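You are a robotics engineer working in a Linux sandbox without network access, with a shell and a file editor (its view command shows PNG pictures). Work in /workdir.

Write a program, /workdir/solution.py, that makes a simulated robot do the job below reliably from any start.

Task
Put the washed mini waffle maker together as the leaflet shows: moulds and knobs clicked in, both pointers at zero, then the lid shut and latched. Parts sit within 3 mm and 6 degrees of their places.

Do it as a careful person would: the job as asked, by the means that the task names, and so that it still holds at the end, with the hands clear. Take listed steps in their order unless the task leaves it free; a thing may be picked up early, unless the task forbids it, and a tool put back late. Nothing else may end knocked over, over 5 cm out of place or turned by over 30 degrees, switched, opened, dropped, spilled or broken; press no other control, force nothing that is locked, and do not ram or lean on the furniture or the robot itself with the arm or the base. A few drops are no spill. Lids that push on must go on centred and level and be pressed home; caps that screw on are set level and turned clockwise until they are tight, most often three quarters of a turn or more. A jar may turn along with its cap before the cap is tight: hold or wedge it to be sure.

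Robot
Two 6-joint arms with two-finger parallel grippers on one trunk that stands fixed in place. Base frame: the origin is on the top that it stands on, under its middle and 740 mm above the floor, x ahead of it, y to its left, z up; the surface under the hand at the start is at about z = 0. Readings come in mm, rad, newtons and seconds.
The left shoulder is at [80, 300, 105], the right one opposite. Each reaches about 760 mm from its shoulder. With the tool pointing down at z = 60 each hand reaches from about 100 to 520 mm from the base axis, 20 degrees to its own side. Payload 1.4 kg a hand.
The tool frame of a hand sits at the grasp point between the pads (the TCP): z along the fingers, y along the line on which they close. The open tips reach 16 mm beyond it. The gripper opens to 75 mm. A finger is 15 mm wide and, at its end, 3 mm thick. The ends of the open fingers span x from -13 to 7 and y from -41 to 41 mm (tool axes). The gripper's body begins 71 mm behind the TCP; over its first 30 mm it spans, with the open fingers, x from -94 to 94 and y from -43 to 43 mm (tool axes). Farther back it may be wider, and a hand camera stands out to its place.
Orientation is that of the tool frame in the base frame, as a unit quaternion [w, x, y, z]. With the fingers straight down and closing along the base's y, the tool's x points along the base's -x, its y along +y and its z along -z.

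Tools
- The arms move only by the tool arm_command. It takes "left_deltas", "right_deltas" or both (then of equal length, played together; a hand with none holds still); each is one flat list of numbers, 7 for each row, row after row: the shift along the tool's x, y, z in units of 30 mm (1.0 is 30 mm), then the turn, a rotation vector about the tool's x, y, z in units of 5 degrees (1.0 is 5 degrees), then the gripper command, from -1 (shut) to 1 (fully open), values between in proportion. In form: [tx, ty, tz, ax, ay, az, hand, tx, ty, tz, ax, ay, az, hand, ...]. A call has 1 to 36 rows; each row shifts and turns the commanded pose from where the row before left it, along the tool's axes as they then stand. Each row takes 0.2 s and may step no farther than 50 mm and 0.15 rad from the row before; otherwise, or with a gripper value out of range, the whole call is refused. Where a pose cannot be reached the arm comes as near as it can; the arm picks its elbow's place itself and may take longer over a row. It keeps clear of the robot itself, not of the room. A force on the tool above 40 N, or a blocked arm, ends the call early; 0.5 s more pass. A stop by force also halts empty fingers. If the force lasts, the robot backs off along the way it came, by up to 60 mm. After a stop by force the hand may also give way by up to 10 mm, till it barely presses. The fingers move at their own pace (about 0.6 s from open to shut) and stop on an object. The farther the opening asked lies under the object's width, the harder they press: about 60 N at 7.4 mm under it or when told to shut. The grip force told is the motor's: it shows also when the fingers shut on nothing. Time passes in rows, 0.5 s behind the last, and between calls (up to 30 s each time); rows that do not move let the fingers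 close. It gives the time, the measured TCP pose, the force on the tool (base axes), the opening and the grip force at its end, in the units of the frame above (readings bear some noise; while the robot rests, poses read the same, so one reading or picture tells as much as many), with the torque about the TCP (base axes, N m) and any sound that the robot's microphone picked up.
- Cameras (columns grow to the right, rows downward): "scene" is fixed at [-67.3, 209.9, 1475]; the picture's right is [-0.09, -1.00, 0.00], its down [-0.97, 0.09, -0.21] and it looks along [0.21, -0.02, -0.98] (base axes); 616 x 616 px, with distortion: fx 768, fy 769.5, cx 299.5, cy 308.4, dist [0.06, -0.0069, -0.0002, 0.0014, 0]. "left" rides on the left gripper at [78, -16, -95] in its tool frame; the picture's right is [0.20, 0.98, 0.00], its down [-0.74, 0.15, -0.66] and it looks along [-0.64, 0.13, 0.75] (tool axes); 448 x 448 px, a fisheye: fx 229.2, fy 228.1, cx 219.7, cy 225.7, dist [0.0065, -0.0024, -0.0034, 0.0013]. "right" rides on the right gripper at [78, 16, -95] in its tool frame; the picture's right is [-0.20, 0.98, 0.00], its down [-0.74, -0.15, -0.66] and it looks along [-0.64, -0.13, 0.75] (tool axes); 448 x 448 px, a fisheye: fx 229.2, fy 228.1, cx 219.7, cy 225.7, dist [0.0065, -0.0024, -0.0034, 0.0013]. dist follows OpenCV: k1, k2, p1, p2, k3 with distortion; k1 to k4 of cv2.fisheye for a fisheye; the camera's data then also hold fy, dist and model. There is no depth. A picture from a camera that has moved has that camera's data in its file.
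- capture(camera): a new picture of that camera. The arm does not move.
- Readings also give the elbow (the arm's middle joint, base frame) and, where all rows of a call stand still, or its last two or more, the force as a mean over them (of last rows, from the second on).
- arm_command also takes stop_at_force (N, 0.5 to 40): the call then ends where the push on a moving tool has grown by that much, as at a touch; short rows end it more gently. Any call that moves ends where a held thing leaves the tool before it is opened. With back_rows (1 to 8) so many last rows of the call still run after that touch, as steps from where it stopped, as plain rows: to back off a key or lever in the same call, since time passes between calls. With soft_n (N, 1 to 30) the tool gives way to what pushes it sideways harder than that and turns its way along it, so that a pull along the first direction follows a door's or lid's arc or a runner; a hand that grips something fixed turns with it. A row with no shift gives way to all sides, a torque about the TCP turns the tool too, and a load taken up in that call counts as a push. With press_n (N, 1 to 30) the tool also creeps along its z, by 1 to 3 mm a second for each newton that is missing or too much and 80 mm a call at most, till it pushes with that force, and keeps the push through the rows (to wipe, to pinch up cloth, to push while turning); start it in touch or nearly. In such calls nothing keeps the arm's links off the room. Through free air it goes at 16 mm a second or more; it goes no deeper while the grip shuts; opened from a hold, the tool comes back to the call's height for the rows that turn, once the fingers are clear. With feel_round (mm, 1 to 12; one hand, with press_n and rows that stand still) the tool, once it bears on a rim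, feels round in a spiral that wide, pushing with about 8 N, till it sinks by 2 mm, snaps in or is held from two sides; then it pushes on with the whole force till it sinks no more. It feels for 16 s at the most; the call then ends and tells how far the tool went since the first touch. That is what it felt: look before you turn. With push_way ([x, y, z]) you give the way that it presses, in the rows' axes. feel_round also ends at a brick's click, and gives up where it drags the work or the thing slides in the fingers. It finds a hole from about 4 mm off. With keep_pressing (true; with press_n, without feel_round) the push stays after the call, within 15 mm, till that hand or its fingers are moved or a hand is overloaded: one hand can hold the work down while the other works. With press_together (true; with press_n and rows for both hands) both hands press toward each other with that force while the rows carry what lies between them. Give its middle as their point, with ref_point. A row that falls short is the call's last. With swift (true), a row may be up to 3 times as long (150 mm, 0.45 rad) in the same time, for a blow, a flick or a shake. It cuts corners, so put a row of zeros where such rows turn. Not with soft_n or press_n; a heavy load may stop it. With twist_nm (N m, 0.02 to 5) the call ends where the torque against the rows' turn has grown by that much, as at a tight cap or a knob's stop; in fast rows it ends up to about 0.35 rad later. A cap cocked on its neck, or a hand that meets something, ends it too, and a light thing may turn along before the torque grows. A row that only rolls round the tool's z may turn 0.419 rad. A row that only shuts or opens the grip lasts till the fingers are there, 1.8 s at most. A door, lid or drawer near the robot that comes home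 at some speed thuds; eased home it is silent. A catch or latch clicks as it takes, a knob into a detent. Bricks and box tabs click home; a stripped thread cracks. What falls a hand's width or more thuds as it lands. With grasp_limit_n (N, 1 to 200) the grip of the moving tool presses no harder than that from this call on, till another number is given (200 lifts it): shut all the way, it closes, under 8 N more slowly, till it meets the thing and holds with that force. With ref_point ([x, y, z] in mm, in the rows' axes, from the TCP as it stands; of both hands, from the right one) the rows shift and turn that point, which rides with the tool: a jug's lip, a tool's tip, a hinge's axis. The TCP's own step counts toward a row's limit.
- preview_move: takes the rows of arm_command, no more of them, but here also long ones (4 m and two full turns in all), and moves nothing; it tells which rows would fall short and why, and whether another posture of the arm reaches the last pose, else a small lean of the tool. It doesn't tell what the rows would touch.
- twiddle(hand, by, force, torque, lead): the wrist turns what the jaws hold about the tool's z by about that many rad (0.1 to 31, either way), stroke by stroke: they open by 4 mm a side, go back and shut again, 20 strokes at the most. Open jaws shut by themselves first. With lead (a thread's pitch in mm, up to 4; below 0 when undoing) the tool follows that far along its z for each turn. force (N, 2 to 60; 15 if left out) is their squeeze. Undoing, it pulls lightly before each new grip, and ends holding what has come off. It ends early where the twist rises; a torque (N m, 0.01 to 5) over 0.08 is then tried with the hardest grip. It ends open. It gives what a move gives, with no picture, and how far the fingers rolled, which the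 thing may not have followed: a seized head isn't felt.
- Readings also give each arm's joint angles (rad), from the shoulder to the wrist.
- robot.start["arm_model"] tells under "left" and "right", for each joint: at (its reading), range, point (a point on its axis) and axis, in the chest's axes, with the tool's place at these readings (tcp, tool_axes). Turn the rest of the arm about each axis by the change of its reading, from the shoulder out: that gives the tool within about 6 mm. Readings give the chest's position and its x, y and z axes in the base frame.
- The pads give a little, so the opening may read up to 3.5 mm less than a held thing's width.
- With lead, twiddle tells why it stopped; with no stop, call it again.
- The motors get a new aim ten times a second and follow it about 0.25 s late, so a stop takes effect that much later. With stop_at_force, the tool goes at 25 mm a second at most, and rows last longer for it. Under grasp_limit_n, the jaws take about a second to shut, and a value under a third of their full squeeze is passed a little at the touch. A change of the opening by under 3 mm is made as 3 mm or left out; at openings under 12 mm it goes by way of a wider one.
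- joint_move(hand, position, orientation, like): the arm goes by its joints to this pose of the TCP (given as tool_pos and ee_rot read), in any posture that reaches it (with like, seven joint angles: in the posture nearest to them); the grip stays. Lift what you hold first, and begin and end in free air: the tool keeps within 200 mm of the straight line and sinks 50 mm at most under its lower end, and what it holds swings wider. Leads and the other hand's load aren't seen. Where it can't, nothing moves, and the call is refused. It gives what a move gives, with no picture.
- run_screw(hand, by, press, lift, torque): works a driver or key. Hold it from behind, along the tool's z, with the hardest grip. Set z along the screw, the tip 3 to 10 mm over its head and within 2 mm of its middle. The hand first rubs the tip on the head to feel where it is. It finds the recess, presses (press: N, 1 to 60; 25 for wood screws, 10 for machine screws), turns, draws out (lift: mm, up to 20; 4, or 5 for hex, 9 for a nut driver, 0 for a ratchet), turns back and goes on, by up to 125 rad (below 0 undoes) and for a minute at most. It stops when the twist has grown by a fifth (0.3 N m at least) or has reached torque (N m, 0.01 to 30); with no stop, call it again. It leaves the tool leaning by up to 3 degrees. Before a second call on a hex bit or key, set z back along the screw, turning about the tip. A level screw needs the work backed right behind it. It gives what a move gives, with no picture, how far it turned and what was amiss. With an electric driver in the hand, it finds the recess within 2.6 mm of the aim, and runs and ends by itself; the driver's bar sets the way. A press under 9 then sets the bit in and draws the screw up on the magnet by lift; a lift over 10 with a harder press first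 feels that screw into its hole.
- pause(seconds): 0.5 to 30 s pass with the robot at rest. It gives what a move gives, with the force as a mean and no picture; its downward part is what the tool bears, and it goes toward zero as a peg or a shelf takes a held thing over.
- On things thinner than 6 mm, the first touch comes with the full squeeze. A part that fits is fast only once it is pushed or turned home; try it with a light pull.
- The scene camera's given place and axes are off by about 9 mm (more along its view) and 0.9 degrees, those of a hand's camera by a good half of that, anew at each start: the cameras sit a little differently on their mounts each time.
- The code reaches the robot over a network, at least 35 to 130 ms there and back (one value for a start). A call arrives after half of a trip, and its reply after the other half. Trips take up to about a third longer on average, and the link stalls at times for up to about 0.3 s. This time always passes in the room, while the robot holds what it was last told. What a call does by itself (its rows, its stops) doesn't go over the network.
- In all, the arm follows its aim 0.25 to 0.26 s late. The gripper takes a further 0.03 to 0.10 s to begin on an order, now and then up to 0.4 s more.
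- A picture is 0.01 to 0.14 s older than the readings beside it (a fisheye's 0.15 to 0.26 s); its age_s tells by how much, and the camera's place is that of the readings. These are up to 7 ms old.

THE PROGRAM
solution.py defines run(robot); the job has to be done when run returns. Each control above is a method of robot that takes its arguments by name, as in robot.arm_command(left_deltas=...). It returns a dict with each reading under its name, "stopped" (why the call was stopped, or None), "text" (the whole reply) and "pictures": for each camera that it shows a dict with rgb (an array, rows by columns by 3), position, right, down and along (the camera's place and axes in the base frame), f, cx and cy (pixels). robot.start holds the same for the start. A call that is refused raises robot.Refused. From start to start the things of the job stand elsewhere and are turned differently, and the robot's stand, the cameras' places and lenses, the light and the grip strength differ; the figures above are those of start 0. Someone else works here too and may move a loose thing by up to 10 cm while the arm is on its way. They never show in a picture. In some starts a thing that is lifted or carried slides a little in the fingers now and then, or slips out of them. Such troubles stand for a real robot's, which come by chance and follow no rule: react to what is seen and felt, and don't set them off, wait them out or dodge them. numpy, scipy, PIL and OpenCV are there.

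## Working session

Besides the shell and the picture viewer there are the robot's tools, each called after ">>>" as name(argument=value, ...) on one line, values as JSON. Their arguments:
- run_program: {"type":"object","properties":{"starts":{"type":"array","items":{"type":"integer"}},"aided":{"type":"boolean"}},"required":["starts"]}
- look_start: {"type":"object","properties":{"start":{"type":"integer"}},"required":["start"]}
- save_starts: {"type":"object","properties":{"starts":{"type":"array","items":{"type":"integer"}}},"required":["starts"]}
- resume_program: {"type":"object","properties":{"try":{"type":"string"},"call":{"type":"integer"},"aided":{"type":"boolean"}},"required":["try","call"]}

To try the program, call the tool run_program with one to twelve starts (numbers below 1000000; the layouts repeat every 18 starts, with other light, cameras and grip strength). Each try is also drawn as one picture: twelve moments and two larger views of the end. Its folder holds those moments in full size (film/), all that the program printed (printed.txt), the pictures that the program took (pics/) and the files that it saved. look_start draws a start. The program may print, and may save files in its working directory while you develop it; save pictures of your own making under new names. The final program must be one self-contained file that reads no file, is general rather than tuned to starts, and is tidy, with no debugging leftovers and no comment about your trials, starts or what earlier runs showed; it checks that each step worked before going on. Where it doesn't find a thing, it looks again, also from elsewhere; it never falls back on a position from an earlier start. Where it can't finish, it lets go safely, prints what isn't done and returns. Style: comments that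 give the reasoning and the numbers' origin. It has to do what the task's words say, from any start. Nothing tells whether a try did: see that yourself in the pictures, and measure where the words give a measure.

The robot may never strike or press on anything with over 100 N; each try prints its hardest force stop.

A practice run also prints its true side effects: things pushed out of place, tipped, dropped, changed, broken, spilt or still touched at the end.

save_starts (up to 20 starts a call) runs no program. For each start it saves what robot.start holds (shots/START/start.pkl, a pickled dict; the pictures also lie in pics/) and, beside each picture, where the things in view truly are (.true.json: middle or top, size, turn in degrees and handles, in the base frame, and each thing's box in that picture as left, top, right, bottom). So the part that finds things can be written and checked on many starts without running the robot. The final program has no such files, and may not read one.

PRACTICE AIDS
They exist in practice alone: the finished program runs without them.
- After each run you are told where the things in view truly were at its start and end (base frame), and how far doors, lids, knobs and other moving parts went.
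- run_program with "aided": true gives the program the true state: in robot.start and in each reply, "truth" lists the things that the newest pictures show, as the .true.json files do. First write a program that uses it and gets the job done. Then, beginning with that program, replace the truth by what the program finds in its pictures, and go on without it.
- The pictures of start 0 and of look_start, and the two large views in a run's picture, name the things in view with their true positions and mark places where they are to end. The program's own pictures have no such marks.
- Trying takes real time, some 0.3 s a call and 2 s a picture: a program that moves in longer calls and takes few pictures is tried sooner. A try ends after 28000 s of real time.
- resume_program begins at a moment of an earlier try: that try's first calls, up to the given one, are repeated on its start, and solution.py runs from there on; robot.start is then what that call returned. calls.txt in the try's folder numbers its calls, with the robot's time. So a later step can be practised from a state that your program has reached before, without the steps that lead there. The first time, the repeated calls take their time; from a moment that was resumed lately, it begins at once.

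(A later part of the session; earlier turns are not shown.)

View /workdir/v/scenes0.png

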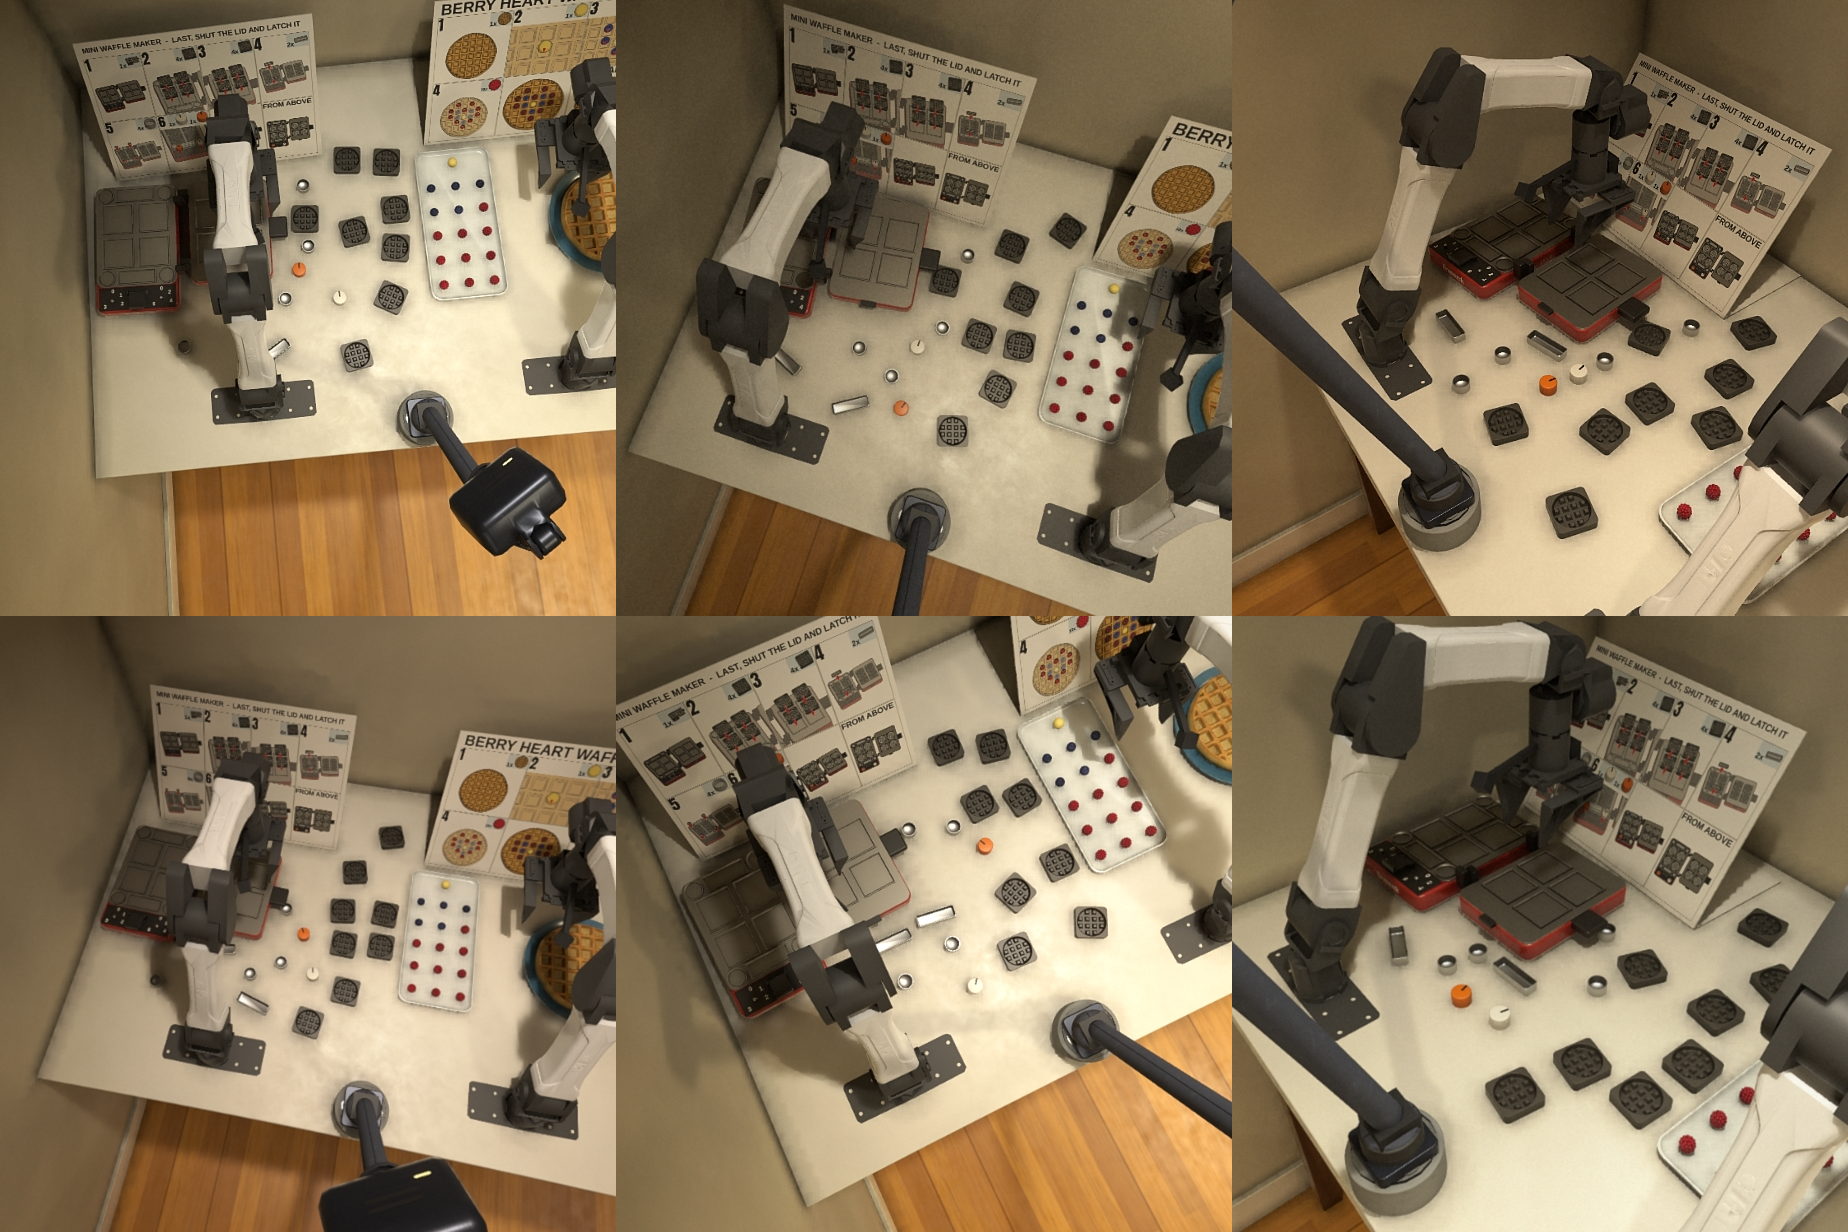

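View /workdir/v/scenes1.png

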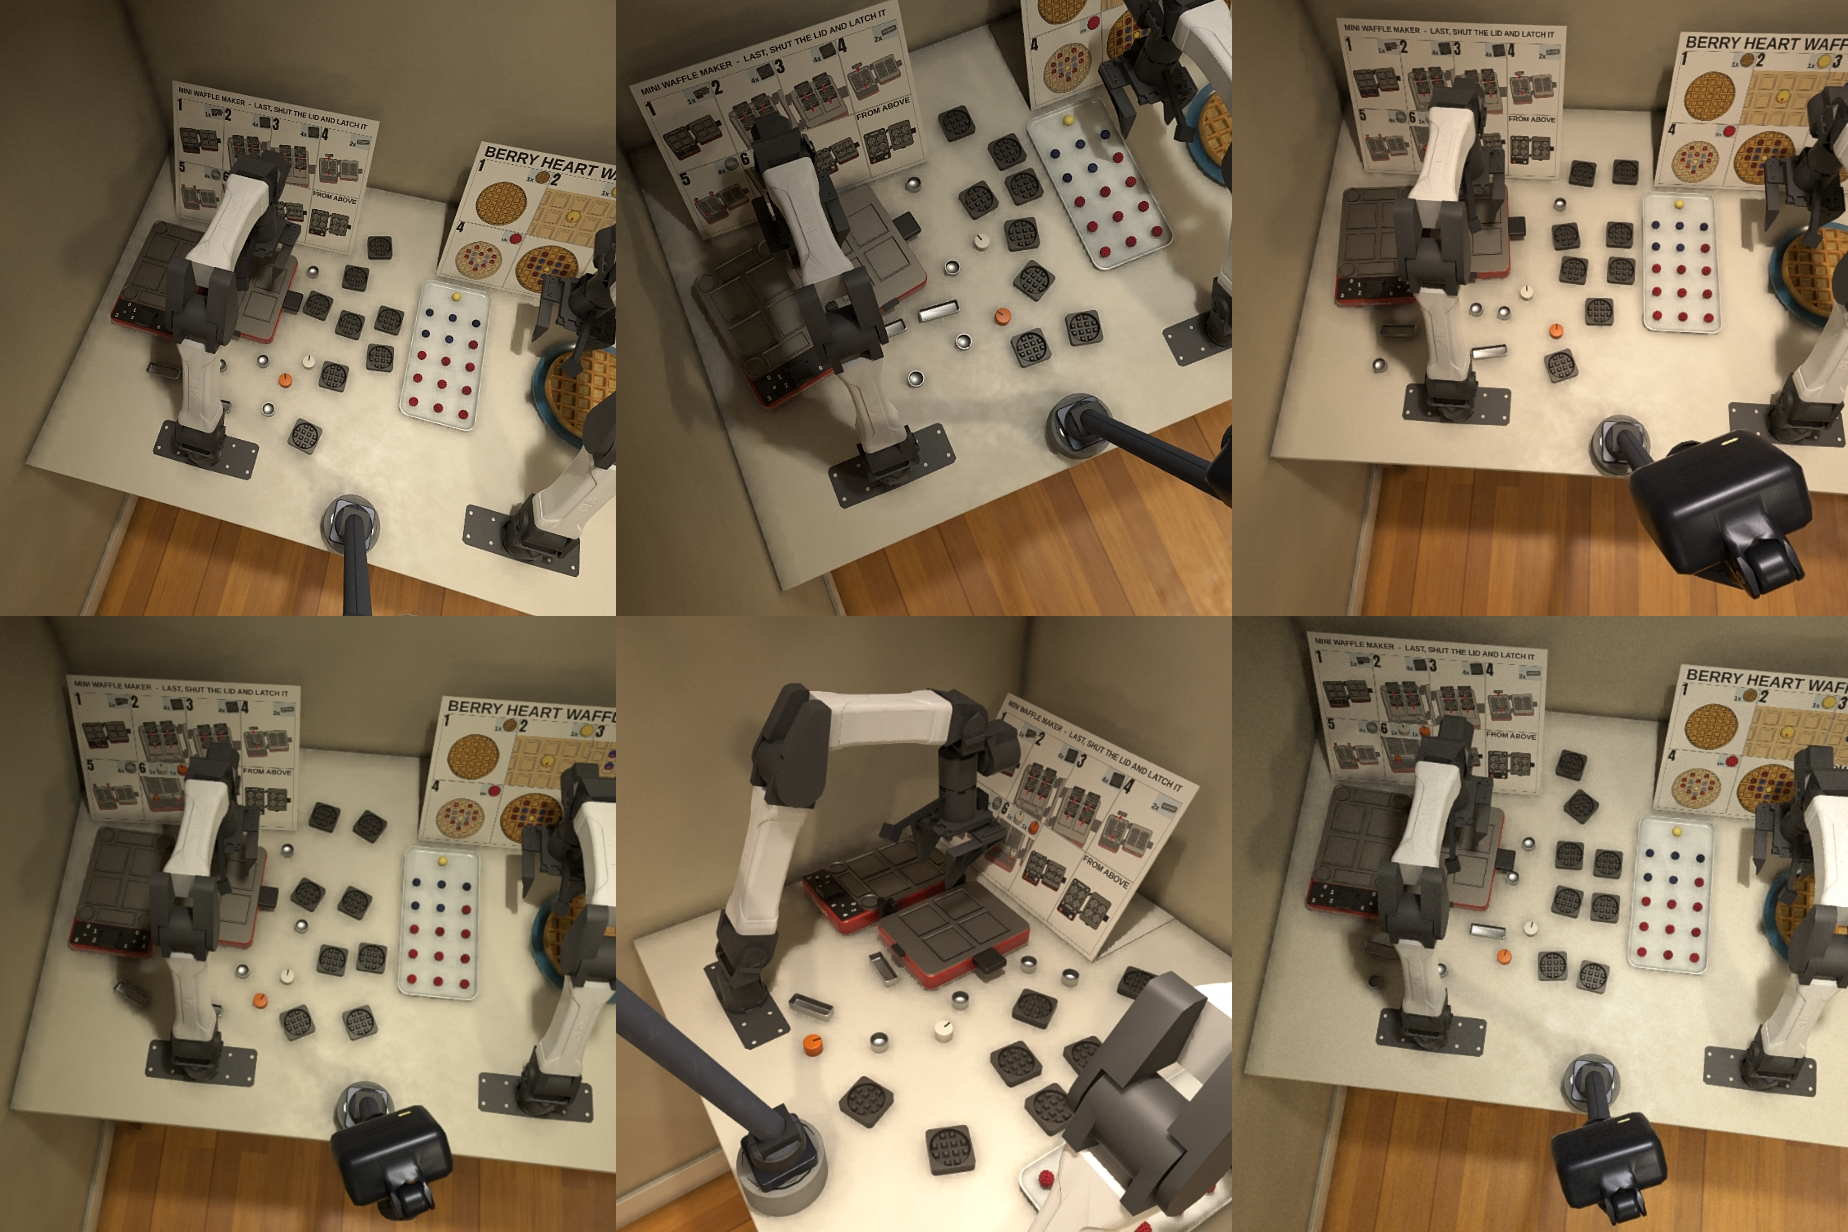

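View /workdir/v/scenes2.png

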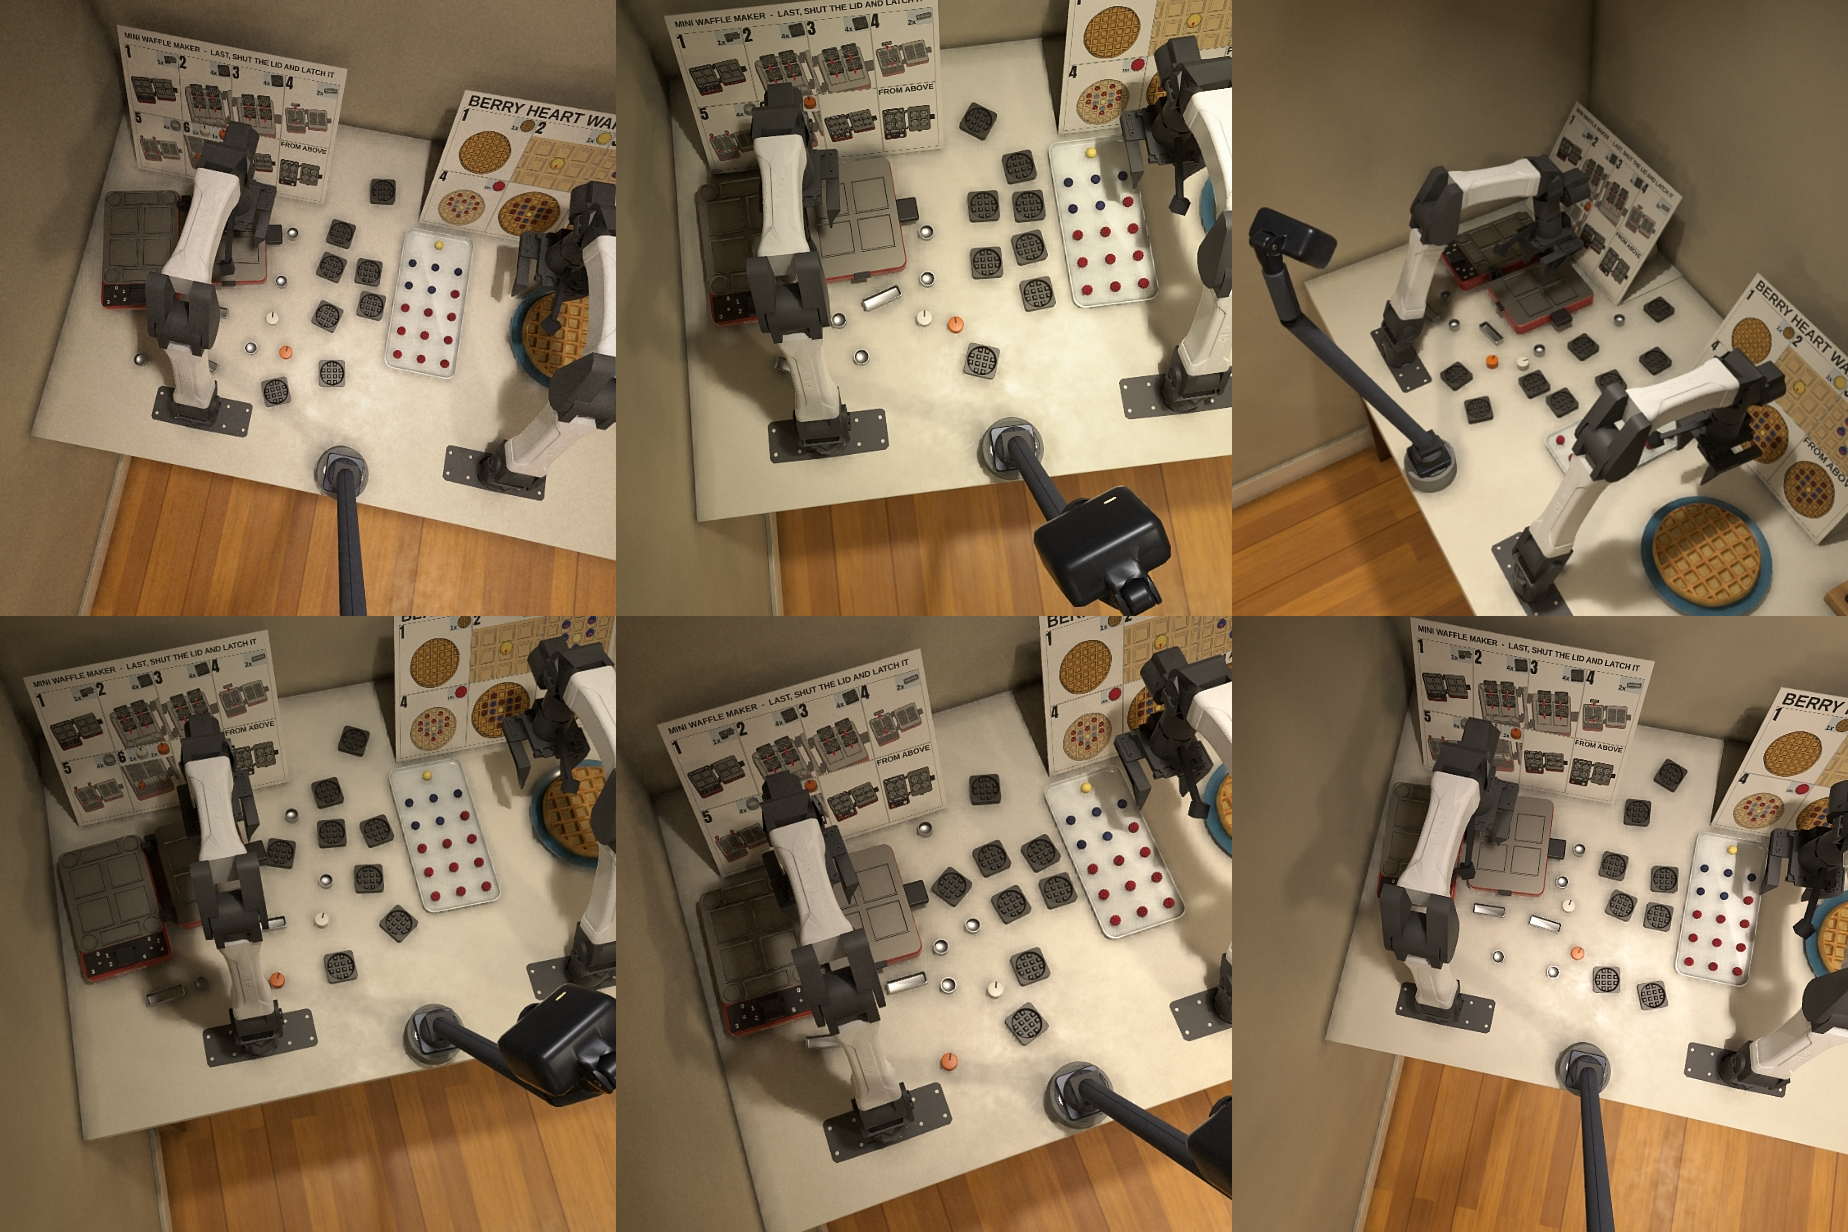

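```bash
cd /workdir; cat > solution.py <<'E'
import numpy as np, time, pickle
from scipy.spatial.transform import Rotation as Ro
DOWN=np.diag([-1.,1,-1])
def pose(r,h):
    w,x,y,z=r[h+'_ee_rot']
    return np.array(r[h+'_tool_pos'],float),Ro.from_quat([x,y,z,w]).as_matrix()
def rows(p0,R0,p1,R1,g,step=30,ast=0.12):
    rv=Ro.from_matrix(R0.T@R1).as_rotvec()
    n=max(1,int(np.ceil(max(np.linalg.norm(p1-p0)/step,np.linalg.norm(rv)/ast))))
    out=[];R=R0
    for i in range(n):
        out+=list(R.T@(p1-p0)/n/30)+list(np.degrees(rv)/n/5)+[g]
        R=R@Ro.from_rotvec(rv/n).as_matrix()
    return [float(v) for v in out]
def ori(yaw,pitch):
    return Ro.from_euler('z',yaw,degrees=True).as_matrix()@Ro.from_euler('y',-pitch,degrees=True).as_matrix()@DOWN
def run(robot):
    s=robot.start
    print(s.keys()); print(s.get('truth'))
    p,R=pose(s,'left')
    log=[]
    for tp,yaw,pit in [((400,292,200),0,0),((400,292,200),0,0),((440,400,230),0,20),((440,300,230),0,20),((440,400,150),0,20),((440,300,150),0,20),((370,400,130),10,-20),((300,400,100),10,0),((350,230,100),0,0),((250,100,120),-40,0)]:
        tp=np.array(tp,float);TR=ori(yaw,pit)
        t0=time.time()
        r=robot.arm_command(left_deltas=rows(p,R,tp,TR,1.0))
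        p,R=tp,TR
        mp,mR=pose(r,'left')
        print('cmd',tp,'meas',mp,'ang',np.degrees(Ro.from_matrix(mR@R.T).as_rotvec()).round(2),'t',r['t'],list(r['pictures']),r['stopped'],time.time()-t0)
        print(r['text'])
        c=robot.capture(camera='left')
        log.append((r,c))
    print(c.keys(),c['text'],c.get('truth'))
    c=robot.capture(camera='scene')
    print(c.get('truth'))
    pickle.dump(log,open('log.pkl','wb'))
E
```

```text
(no output)
```

>>> run_program(starts=[1], aided=true)

```text
start 1: the program ran to its end; ended at 16 s after 21 calls; force stops 1, the hardest at 40 N; side effects: none; picture: runs/003_start1/film.png
truly, at the start (base frame, mm): mini waffle maker middle [385.0, 391.0, 28.0], turned -82.0 degrees; drip trough middle [183.0, 321.0, 8.0], turned -114.0 degrees; drip trough middle [144.0, 179.0, 8.0], turned -58.0 degrees; corner cup middle [246.0, 198.0, 8.0], turned -52.0 degrees; corner cup middle [215.0, 124.0, 8.0], turned -80.0 degrees; corner cup middle [330.0, 63.0, 8.0], turned -72.0 degrees; corner cup middle [481.0, 59.0, 8.0], turned -103.0 degrees; mini mould middle [157.0, -10.0, 7.0], turned -73.0 degrees; mini mould middle [254.0, -66.0, 7.0], turned -101.0 degrees; mini mould middle [338.0, -6.0, 7.0], turned -92.0 degrees; mini mould middle [343.0, -83.0, 7.0], turned -83.0 degrees; mini mould middle [420.0, 85.0, 7.0], turned -85.0 degrees; mini mould middle [431.0, -62.0, 7.0], turned -97.0 degrees; mini mould middle [527.0, -16.0, 7.0], turned -94.0 degrees; mini mould middle [591.0, -110.0, 7.0], turned -110.0 degrees; heat knob middle [166.0, 90.0, 9.0], turned -110.0 degrees
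truly, at the end (base frame, mm): mini waffle maker middle [384.0, 390.0, 28.0], turned -82.0 degrees; drip trough middle [183.0, 321.0, 8.0], turned -114.0 degrees; drip trough middle [144.0, 179.0, 8.0], turned -58.0 degrees; corner cup middle [246.0, 198.0, 8.0], turned -52.0 degrees; corner cup middle [215.0, 124.0, 8.0], turned -80.0 degrees; corner cup middle [330.0, 63.0, 8.0], turned -72.0 degrees; corner cup middle [481.0, 59.0, 8.0], turned -103.0 degrees; mini mould middle [157.0, -10.0, 7.0], turned -73.0 degrees; mini mould middle [254.0, -66.0, 7.0], turned -101.0 degrees; mini mould middle [338.0, -6.0, 7.0], turned -92.0 degrees; mini mould middle [343.0, -83.0, 7.0], turned -83.0 degrees; mini mould middle [420.0, 85.0, 7.0], turned -85.0 degrees; mini mould middle [431.0, -62.0, 7.0], turned -97.0 degrees; mini mould middle [527.0, -16.0, 7.0], turned -94.0 degrees; mini mould middle [591.0, -110.0, 7.0], turned -110.0 degrees; heat knob middle [166.0, 90.0, 9.0], turned -110.0 degrees
], 'yaw': -94.0, 'tilt': 0, 'foot_top_z': [0.0, 14.0]}, {'name': 'mini mould', 'centre': [591.0, -110.0, 7.0], 'size': [54.0, 54.0, 14.0], 'yaw': -110.0, 'tilt': 0, 'foot_top_z': [0.0, 14.0]}, {'name': 'heat knob', 'centre': [166.0, 90.0, 9.0], 'size': [27.0, 27.0, 18.0], 'yaw': -110.0, 'tilt': 0, 'foot_top_z': [0.0, 18.0]}]
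[{'name': 'mini waffle maker', 'centre': [384.0, 390.0, 28.0], 'size': [177.0, 256.0, 55.0], 'yaw': -82.0, 'tilt': 0, 'foot_top_z': [0.0, 56.0]}, {'name': 'drip trough', 'centre': [183.0, 321.0, 8.0], 'size': [68.0, 22.0, 15.0], 'yaw': -114.0, 'tilt': 0, 'foot_top_z': [0.0, 15.0]}, {'name': 'drip trough', 'centre': [144.0, 179.0, 8.0], 'size': [68.0, 22.0, 15.0], 'yaw': -58.0, 'tilt': 0, 'foot_top_z': [0.0, 15.0]}, {'name': 'corner cup', 'centre': [246.0, 198.0, 8.0], 'size': [26.0, 26.0, 16.0], 'yaw': -52.0, 'tilt': 0, 'foot_top_z': [0.0, 16.0]}, {'name': 'corner cup', 'centre': [215.0, 124.0, 8.0], 'size': [26.0, 26.0, 16.0], 'yaw': -80.0, 'tilt': 0, 'foot_top_z': [0.0, 16.0]}, {'name': 'corner cup', 'centre': [330.0, 63.0, 8.0], 'size': [26.0, 26.0, 16.0], 'yaw': -72.0, 'tilt': 0, 'foot_top_z': [0.0, 16.0]}, {'name': 'corner cup', 'centre': [481.0, 59.0, 8.0], 'size': [26.0, 26.0, 16.0], 'yaw': -103.0, 'tilt': 0, 'foot_top_z': [0.0, 16.0]}, {'name': 'mini mould', 'centre': [157.0, -10.0, 7.0], 'size': [54.0, 54.0, 14.0], 'yaw': -73.0, 'tilt': 0, 'foot_top_z': [0.0, 14.0]}, {'name': 'mini mould', 'centre': [254.0, -66.0, 7.0], 'size': [54.0, 54.0, 14.0], 'yaw': -101.0, 'tilt': 0, 'foot_top_z': [0.0, 14.0]}, {'name': 'mini mould', 'centre': [338.0, -6.0, 7.0], 'size': [54.0, 54.0, 14.0], 'yaw': -92.0, 'tilt': 0, 'foot_top_z': [0.0, 14.0]}, {'name': 'mini mould', 'centre': [343.0, -83.0, 7.0], 'size': [54.0, 54.0, 14.0], 'yaw': -83.0, 'tilt': 0, 'foot_top_z': [0.0, 14.0]}, {'name': 'mini mould', 'centre': [420.0, 85.0, 7.0], 'size': [54.0, 54.0, 14.0], 'yaw': -85.0, 'tilt': 0, 'foot_top_z': [0.0, 14.0]}, {'name': 'mini mould', 'centre': [431.0, -62.0, 7.0], 'size': [54.0, 54.0, 14.0], 'yaw': -97.0, 'tilt': 0, 'foot_top_z': [0.0, 14.0]}, {'name': 'mini mould', 'centre': [527.0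, -16.0, 7.0], 'size': [54.0, 54.0, 14.0], 'yaw': -94.0, 'tilt': 0, 'foot_top_z': [0.0, 14.0]}, {'name': 'mini mould', 'centre': [591.0, -110.0, 7.0], 'size': [54.0, 54.0, 14.0], 'yaw': -110.0, 'tilt': 0, 'foot_top_z': [0.0, 14.0]}, {'name': 'heat knob', 'centre': [166.0, 90.0, 9.0], 'size': [27.0, 27.0, 18.0], 'yaw': -110.0, 'tilt': 0, 'foot_top_z': [0.0, 18.0]}]
```

```bash
cd /workdir; ls runs/003_start1 runs/003_start1/*/; cat runs/003_start1/calls.txt | cut -c1-200; cut -c1-220 runs/003_start1/printed.txt | grep -v ^right | grep -v ^chest
```

```text
runs/003_start1:
calls.txt
film
film.png
log.pkl
pics
printed.txt
solution.py

runs/003_start1/film/:
00_0s.png
01_0s.png
02_5s.png
03_5s.png
04_5s.png
05_11s.png
06_11s.png
07_16s.png
08_16s.png
09_16s.png
10_16s.png
11_16s.png

runs/003_start1/pics/:
000_left.json
000_left.png
000_right.json
000_right.png
000_scene.json
000_scene.png
002_left.json
002_left.png
004_left.json
004_left.png
006_left.json
006_left.png
009_left.json
009_left.png
011_left.json
011_left.png
013_left.json
013_left.png
016_left.json
016_left.png
018_left.json
018_left.png
020_left.json
020_left.png
022_left.json
022_left.png
023_scene.json
023_scene.png
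1 1.0 s arm_command
2 1.2 s capture
3 2.0 s arm_command
4 2.1 s capture
5 3.6 s arm_command
6 3.7 s capture
7 5.2 s arm_command
8 5.3 s capture
9 7.0 s arm_command
10 7.1 s capture
11 8.5 s arm_command
12 8.7 s capture
13 10.5 s arm_command
14 10.7 s capture
15 11.9 s arm_command
16 12.0 s capture
17 13.3 s arm_command
18 13.5 s capture
19 15.3 s arm_command
20 15.5 s capture
21 15.6 s capture
dict_keys(['stopped', 'text', 't', 'left_tool_pos', 'left_ee_rot', 'left_wrist_force', 'left_ft_torque', 'left_gripper_width', 'left_finger_force', 'left_joint angles', 'left_elbow', 'right_tool_pos', 'right_ee_rot', 'ri
[{'name': 'mini waffle maker', 'centre': [385.0, 391.0, 28.0], 'size': [177.0, 256.0, 55.0], 'yaw': -82.0, 'tilt': 0, 'foot_top_z': [0.0, 56.0]}, {'name': 'drip trough', 'centre': [183.0, 321.0, 8.0], 'size': [68.0, 22.0
cmd [400. 292. 200.] meas [402.7 291.9 154.9] ang [-1.15 -2.06  0.46] t 1.0 [] None 0.6470801830291748
t: 1.0
left_tool_pos: [402.7, 291.9, 154.9]
left_ee_rot: [0.018, -0.004, 1.0, -0.01]
left_wrist_force: [-4.7, -0.1, -2.8]
left_ft_torque: [-0.04, -0.05, 0.0]
left_gripper_width: 75.0
left_finger_force: 0.2
left_joint angles: [0.012, 0.435, 0.0, 1.169, 1.501, 1.552, 0.021]
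left_elbow: [191.0, 298.0, 345.0]
left hand out of reach, approached as far as the arm can: row 2 (row 2: joint 4 at its end (1 is at the shoulder); short by 16.0 mm and 0.0 rad)
left joints allow a turn about the tool's z of: [2.094, -2.094]
cmd [400. 292. 200.] meas [402.  291.8 155.1] ang [-1.03 -1.95  0.34] t 2.0 [] None 0.485626220703125
t: 2.0
left_tool_pos: [402.0, 291.8, 155.1]
left_ee_rot: [0.017, -0.003, 1.0, -0.009]
left_wrist_force: [-2.5, 0.7, -1.1]
left_mean force: [-2.15, 0.38, -1.41]
left_ft_torque: [-0.06, -0.06, 0.01]
left_gripper_width: 75.0
left_finger_force: 0.0
left_joint angles: [0.012, 0.435, 0.0, 1.169, 1.504, 1.552, 0.019]
left_elbow: [191.0, 298.0, 345.0]
left joints allow a turn about the tool's z of: [2.094, -2.094]
cmd [440. 400. 230.] meas [433.1 401.9 172.8] ang [-0.38  3.2   2.14] t 3.6 [] None 0.8548388481140137
t: 3.6
left_tool_pos: [433.1, 401.9, 172.8]
left_ee_rot: [0.146, -0.019, 0.989, 0.0]
left_wrist_force: [3.5, 0.7, 1.5]
left_ft_torque: [-0.02, 0.16, 0.13]
left_gripper_width: 75.0
left_finger_force: 0.2
left_joint angles: [-0.272, 0.377, 0.0, 1.173, 1.309, 1.497, -0.223]
left_elbow: [173.1, 330.9, 350.9]
left joints allow a turn about the tool's z of: [1.745, -2.443]
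cmd [440. 300. 230.] meas [437.8 298.8 176. ] ang [-1.36  1.92 -1.52] t 5.2 [] None 0.9149742126464844
t: 5.2
left_tool_pos: [437.8, 298.8, 176.0]
left_ee_rot: [0.157, 0.011, 0.987, -0.014]
left_wrist_force: [6.7, 0.3, 4.3]
left_ft_torque: [-0.02, 0.12, -0.09]
left_gripper_width: 75.0
left_finger_force: 0.0
left_joint angles: [-0.009, 0.309, 0.0, 1.255, 1.264, 1.538, -0.026]
left_elbow: [159.9, 301.0, 357.0]
left joints allow a turn about the tool's z of: [2.094, -2.094]
cmd [440. 400. 150.] meas [434.2 401.7 114.7] ang [0.23 0.19 2.02] t 7.0 [] None 1.001837968826294
t: 7.0
left_tool_pos: [434.2, 401.7, 114.7]
left_ee_rot: [0.172, -0.017, 0.985, 0.005]
left_wrist_force: [0.5, 0.0, 1.8]
left_ft_torque: [-0.01, 0.15, 0.09]
left_gripper_width: 75.0
left_finger_force: 0.0
left_joint angles: [-0.272, 0.293, 0.0, 1.524, 0.986, 1.494, -0.227]
left_elbow: [152.9, 326.0, 358.0]
left joints allow a turn about the tool's z of: [1.745, -2.443]
cmd [440. 300. 150.] meas [438.5 299.9  98.6] ang [-1.36  1.92 -1.52] t 8.5 [] None 0.9094324111938477
t: 8.5
left_tool_pos: [438.5, 299.9, 98.6]
left_ee_rot: [0.157, 0.011, 0.987, -0.014]
left_wrist_force: [7.2, 1.0, 1.2]
left_ft_torque: [-0.01, 0.09, -0.08]
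left_gripper_width: 75.0
left_finger_force: 0.0
left_joint angles: [-0.01, 0.283, 0.0, 1.599, 0.944, 1.538, -0.028]
left_elbow: [154.0, 300.9, 358.2]
left joints allow a turn about the tool's z of: [2.094, -2.094]
cmd [370. 400. 130.] meas [384.1 378.8  88.6] ang [-0.15 -9.07 -0.13] t 10.5 [] None 1.0551152229309082
t: 10.5
left_tool_pos: [384.1, 378.8, 88.6]
left_ee_rot: [-0.095, -0.083, 0.992, -0.023]
left_wrist_force: [-7.0, -2.6, -2.4]
left_ft_torque: [-0.03, -0.1, 0.09]
left_gripper_width: 75.0
left_finger_force: 0.1
left_joint angles: [-0.237, 0.609, 0.0, 1.225, 1.503, 1.553, -0.073]
left_elbow: [225.9, 339.9, 321.9]
left hand out of reach, approached as far as the arm can: row 6 (row 6: joint 4 at its end (1 is at the shoulder); short by 19.0 mm and 0.122 rad)
left joints allow a turn about the tool's z of: [1.92, -2.094]
cmd [300. 400. 100.] meas [306.5 376.6  54.1] ang [-1.   -4.34 -0.24] t 11.9 [] None 0.9292781352996826
t: 11.9
left_tool_pos: [306.5, 376.6, 54.1]
left_ee_rot: [0.037, -0.085, 0.996, -0.012]
left_wrist_force: [1.9, 0.4, 8.7]
left_ft_torque: [-0.29, 0.04, 0.03]
left_gripper_width: 75.0
left_finger_force: 0.1
left_joint angles: [-0.304, 0.089, 0.0, 2.007, 0.979, 1.532, -0.133]
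left_elbow: [101.1, 313.0, 368.0]
left joints allow a turn about the tool's z of: [1.92, -2.269]
cmd [350. 230. 100.] meas [317.  354.9  58.5] ang [ 3.9  -5.51  5.05] t 13.3 [] stopped in row 4 (left hand): the force on the tool passed its limit at 40 N (the readings are from after the stop); the commanded pose is n
t: 13.3
left_tool_pos: [317.0, 354.9, 58.5]
left_ee_rot: [0.048, -0.044, 0.997, 0.034]
left_wrist_force: [-0.5, -2.0, 0.1]
left_ft_torque: [0.04, 0.04, 0.1]
left_gripper_width: 75.0
left_finger_force: 0.0
left_joint angles: [-0.162, 0.068, 0.0, 2.011, 0.96, 1.628, -0.075]
left_elbow: [98.0, 306.0, 368.0]
left joints allow a turn about the tool's z of: [2.094, -2.269]
stops so far: 1, the hardest at 40 N
stopped in row 4 (left hand): the force on the tool passed its limit at 40 N (the readings are from after the stop); the commanded pose is now the measured one
cmd [250. 100. 120.] meas [231.9 208.6  60.6] ang [ 1.61 -5.96  3.34] t 15.3 [] None 1.4779725074768066
t: 15.3
left_tool_pos: [231.9, 208.6, 60.6]
left_ee_rot: [0.044, 0.314, 0.948, 0.031]
left_wrist_force: [4.2, -2.6, 0.2]
left_ft_torque: [-0.05, -0.06, -0.09]
left_gripper_width: 75.0
left_finger_force: 0.2
left_joint angles: [0.574, -0.166, 0.0, 2.227, 1.009, 1.653, -0.068]
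left_elbow: [40.1, 313.0, 365.0]
left joints allow a turn about the tool's z of: [2.094, -2.269]
stops so far: 1, the hardest at 40 N
dict_keys(['stopped', 'text', 'taken', 'truth', 'pictures']) taken [{'name': 'mini waffle maker', 'centre': [384.0, 390.0, 28.0], 'size': [177.0, 256.0, 55.0], 'yaw': -82.0, 'tilt': 0, 'foot_top_z': [0.0, 56.0]}, {'name'
[{'name': 'mini waffle maker', 'centre': [384.0, 390.0, 28.0], 'size': [177.0, 256.0, 55.0], 'yaw': -82.0, 'tilt': 0, 'foot_top_z': [0.0, 56.0]}, {'name': 'drip trough', 'centre': [183.0, 321.0, 8.0], 'size': [68.0, 22.0
```

View /workdir/runs/003_start1/film.png

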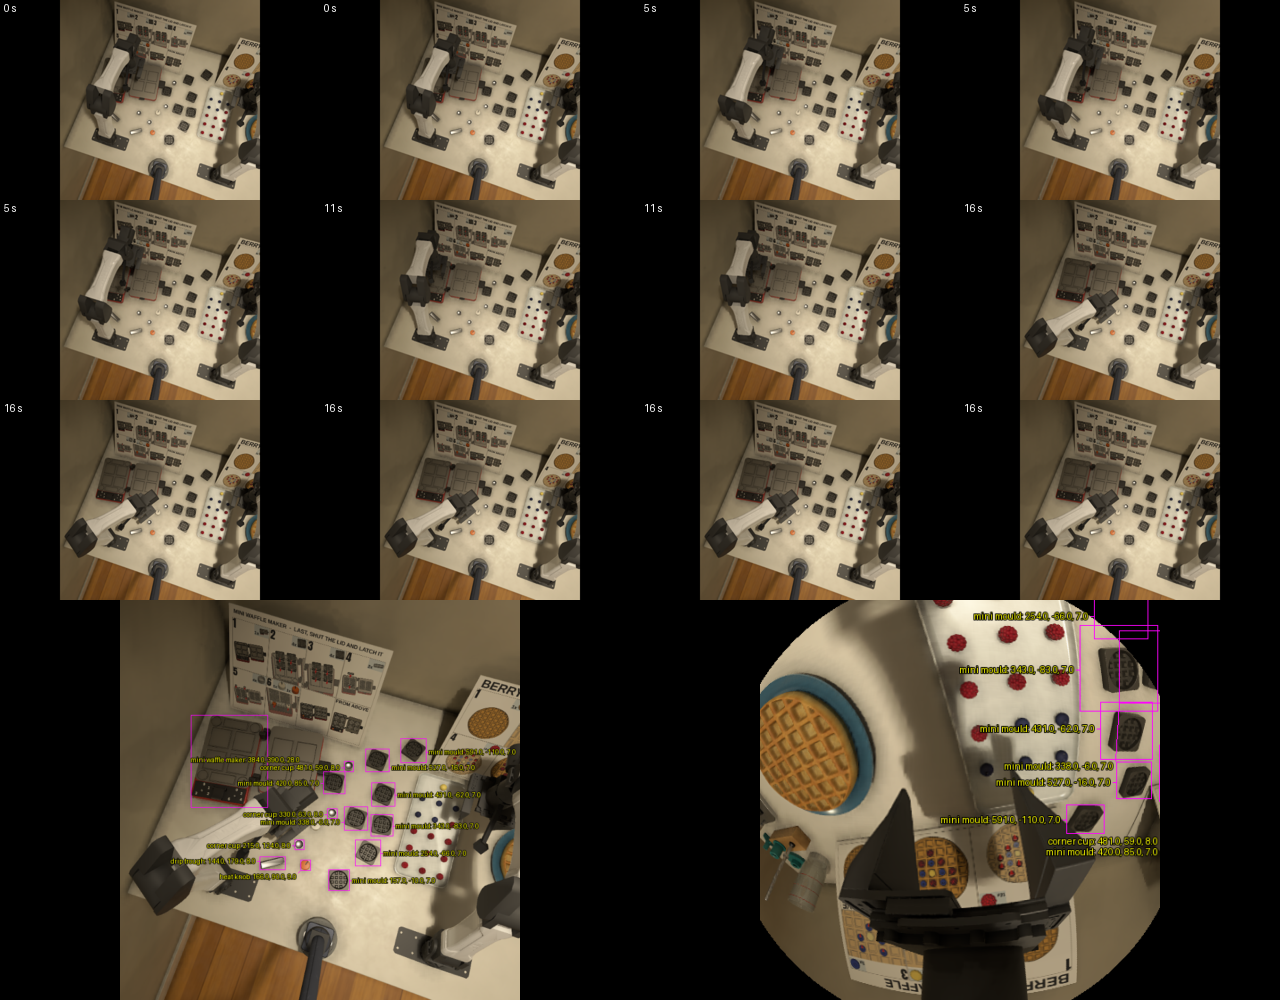

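```bash
cd /workdir; cat > dev/m.py <<'E'
"""montage: m.py out cols scale [r] files..."""
import sys, numpy as np, cv2
out,cols,sc=sys.argv[1],int(sys.argv[2]),float(sys.argv[3]); fs=sys.argv[4:]
rot=fs[0]=='r'
if rot: fs=fs[1:]
ims=[]
for f in fs:
    i=cv2.imread(f)
    if rot and 'scene' not in f: i=i[::-1,::-1]
    i=cv2.resize(i,(int(448*sc),int(448*sc*i.shape[0]/i.shape[1])),interpolation=cv2.INTER_CUBIC if sc>1 else cv2.INTER_AREA)
    cv2.putText(i,f.split('/')[-1][:-4],(2,12),0,0.45,(0,255,255),1)
    ims.append(i)
while len(ims)%cols: ims.append(ims[0]*0)
cv2.imwrite(out,np.vstack([np.hstack(ims[i:i+cols]) for i in range(0,len(ims),cols)]))
E
python3 dev/m.py v/a.png 3 1.4 r runs/003_start1/pics/0{02,06,09,11,16,18}_left.png
```

```text
(no output)
```

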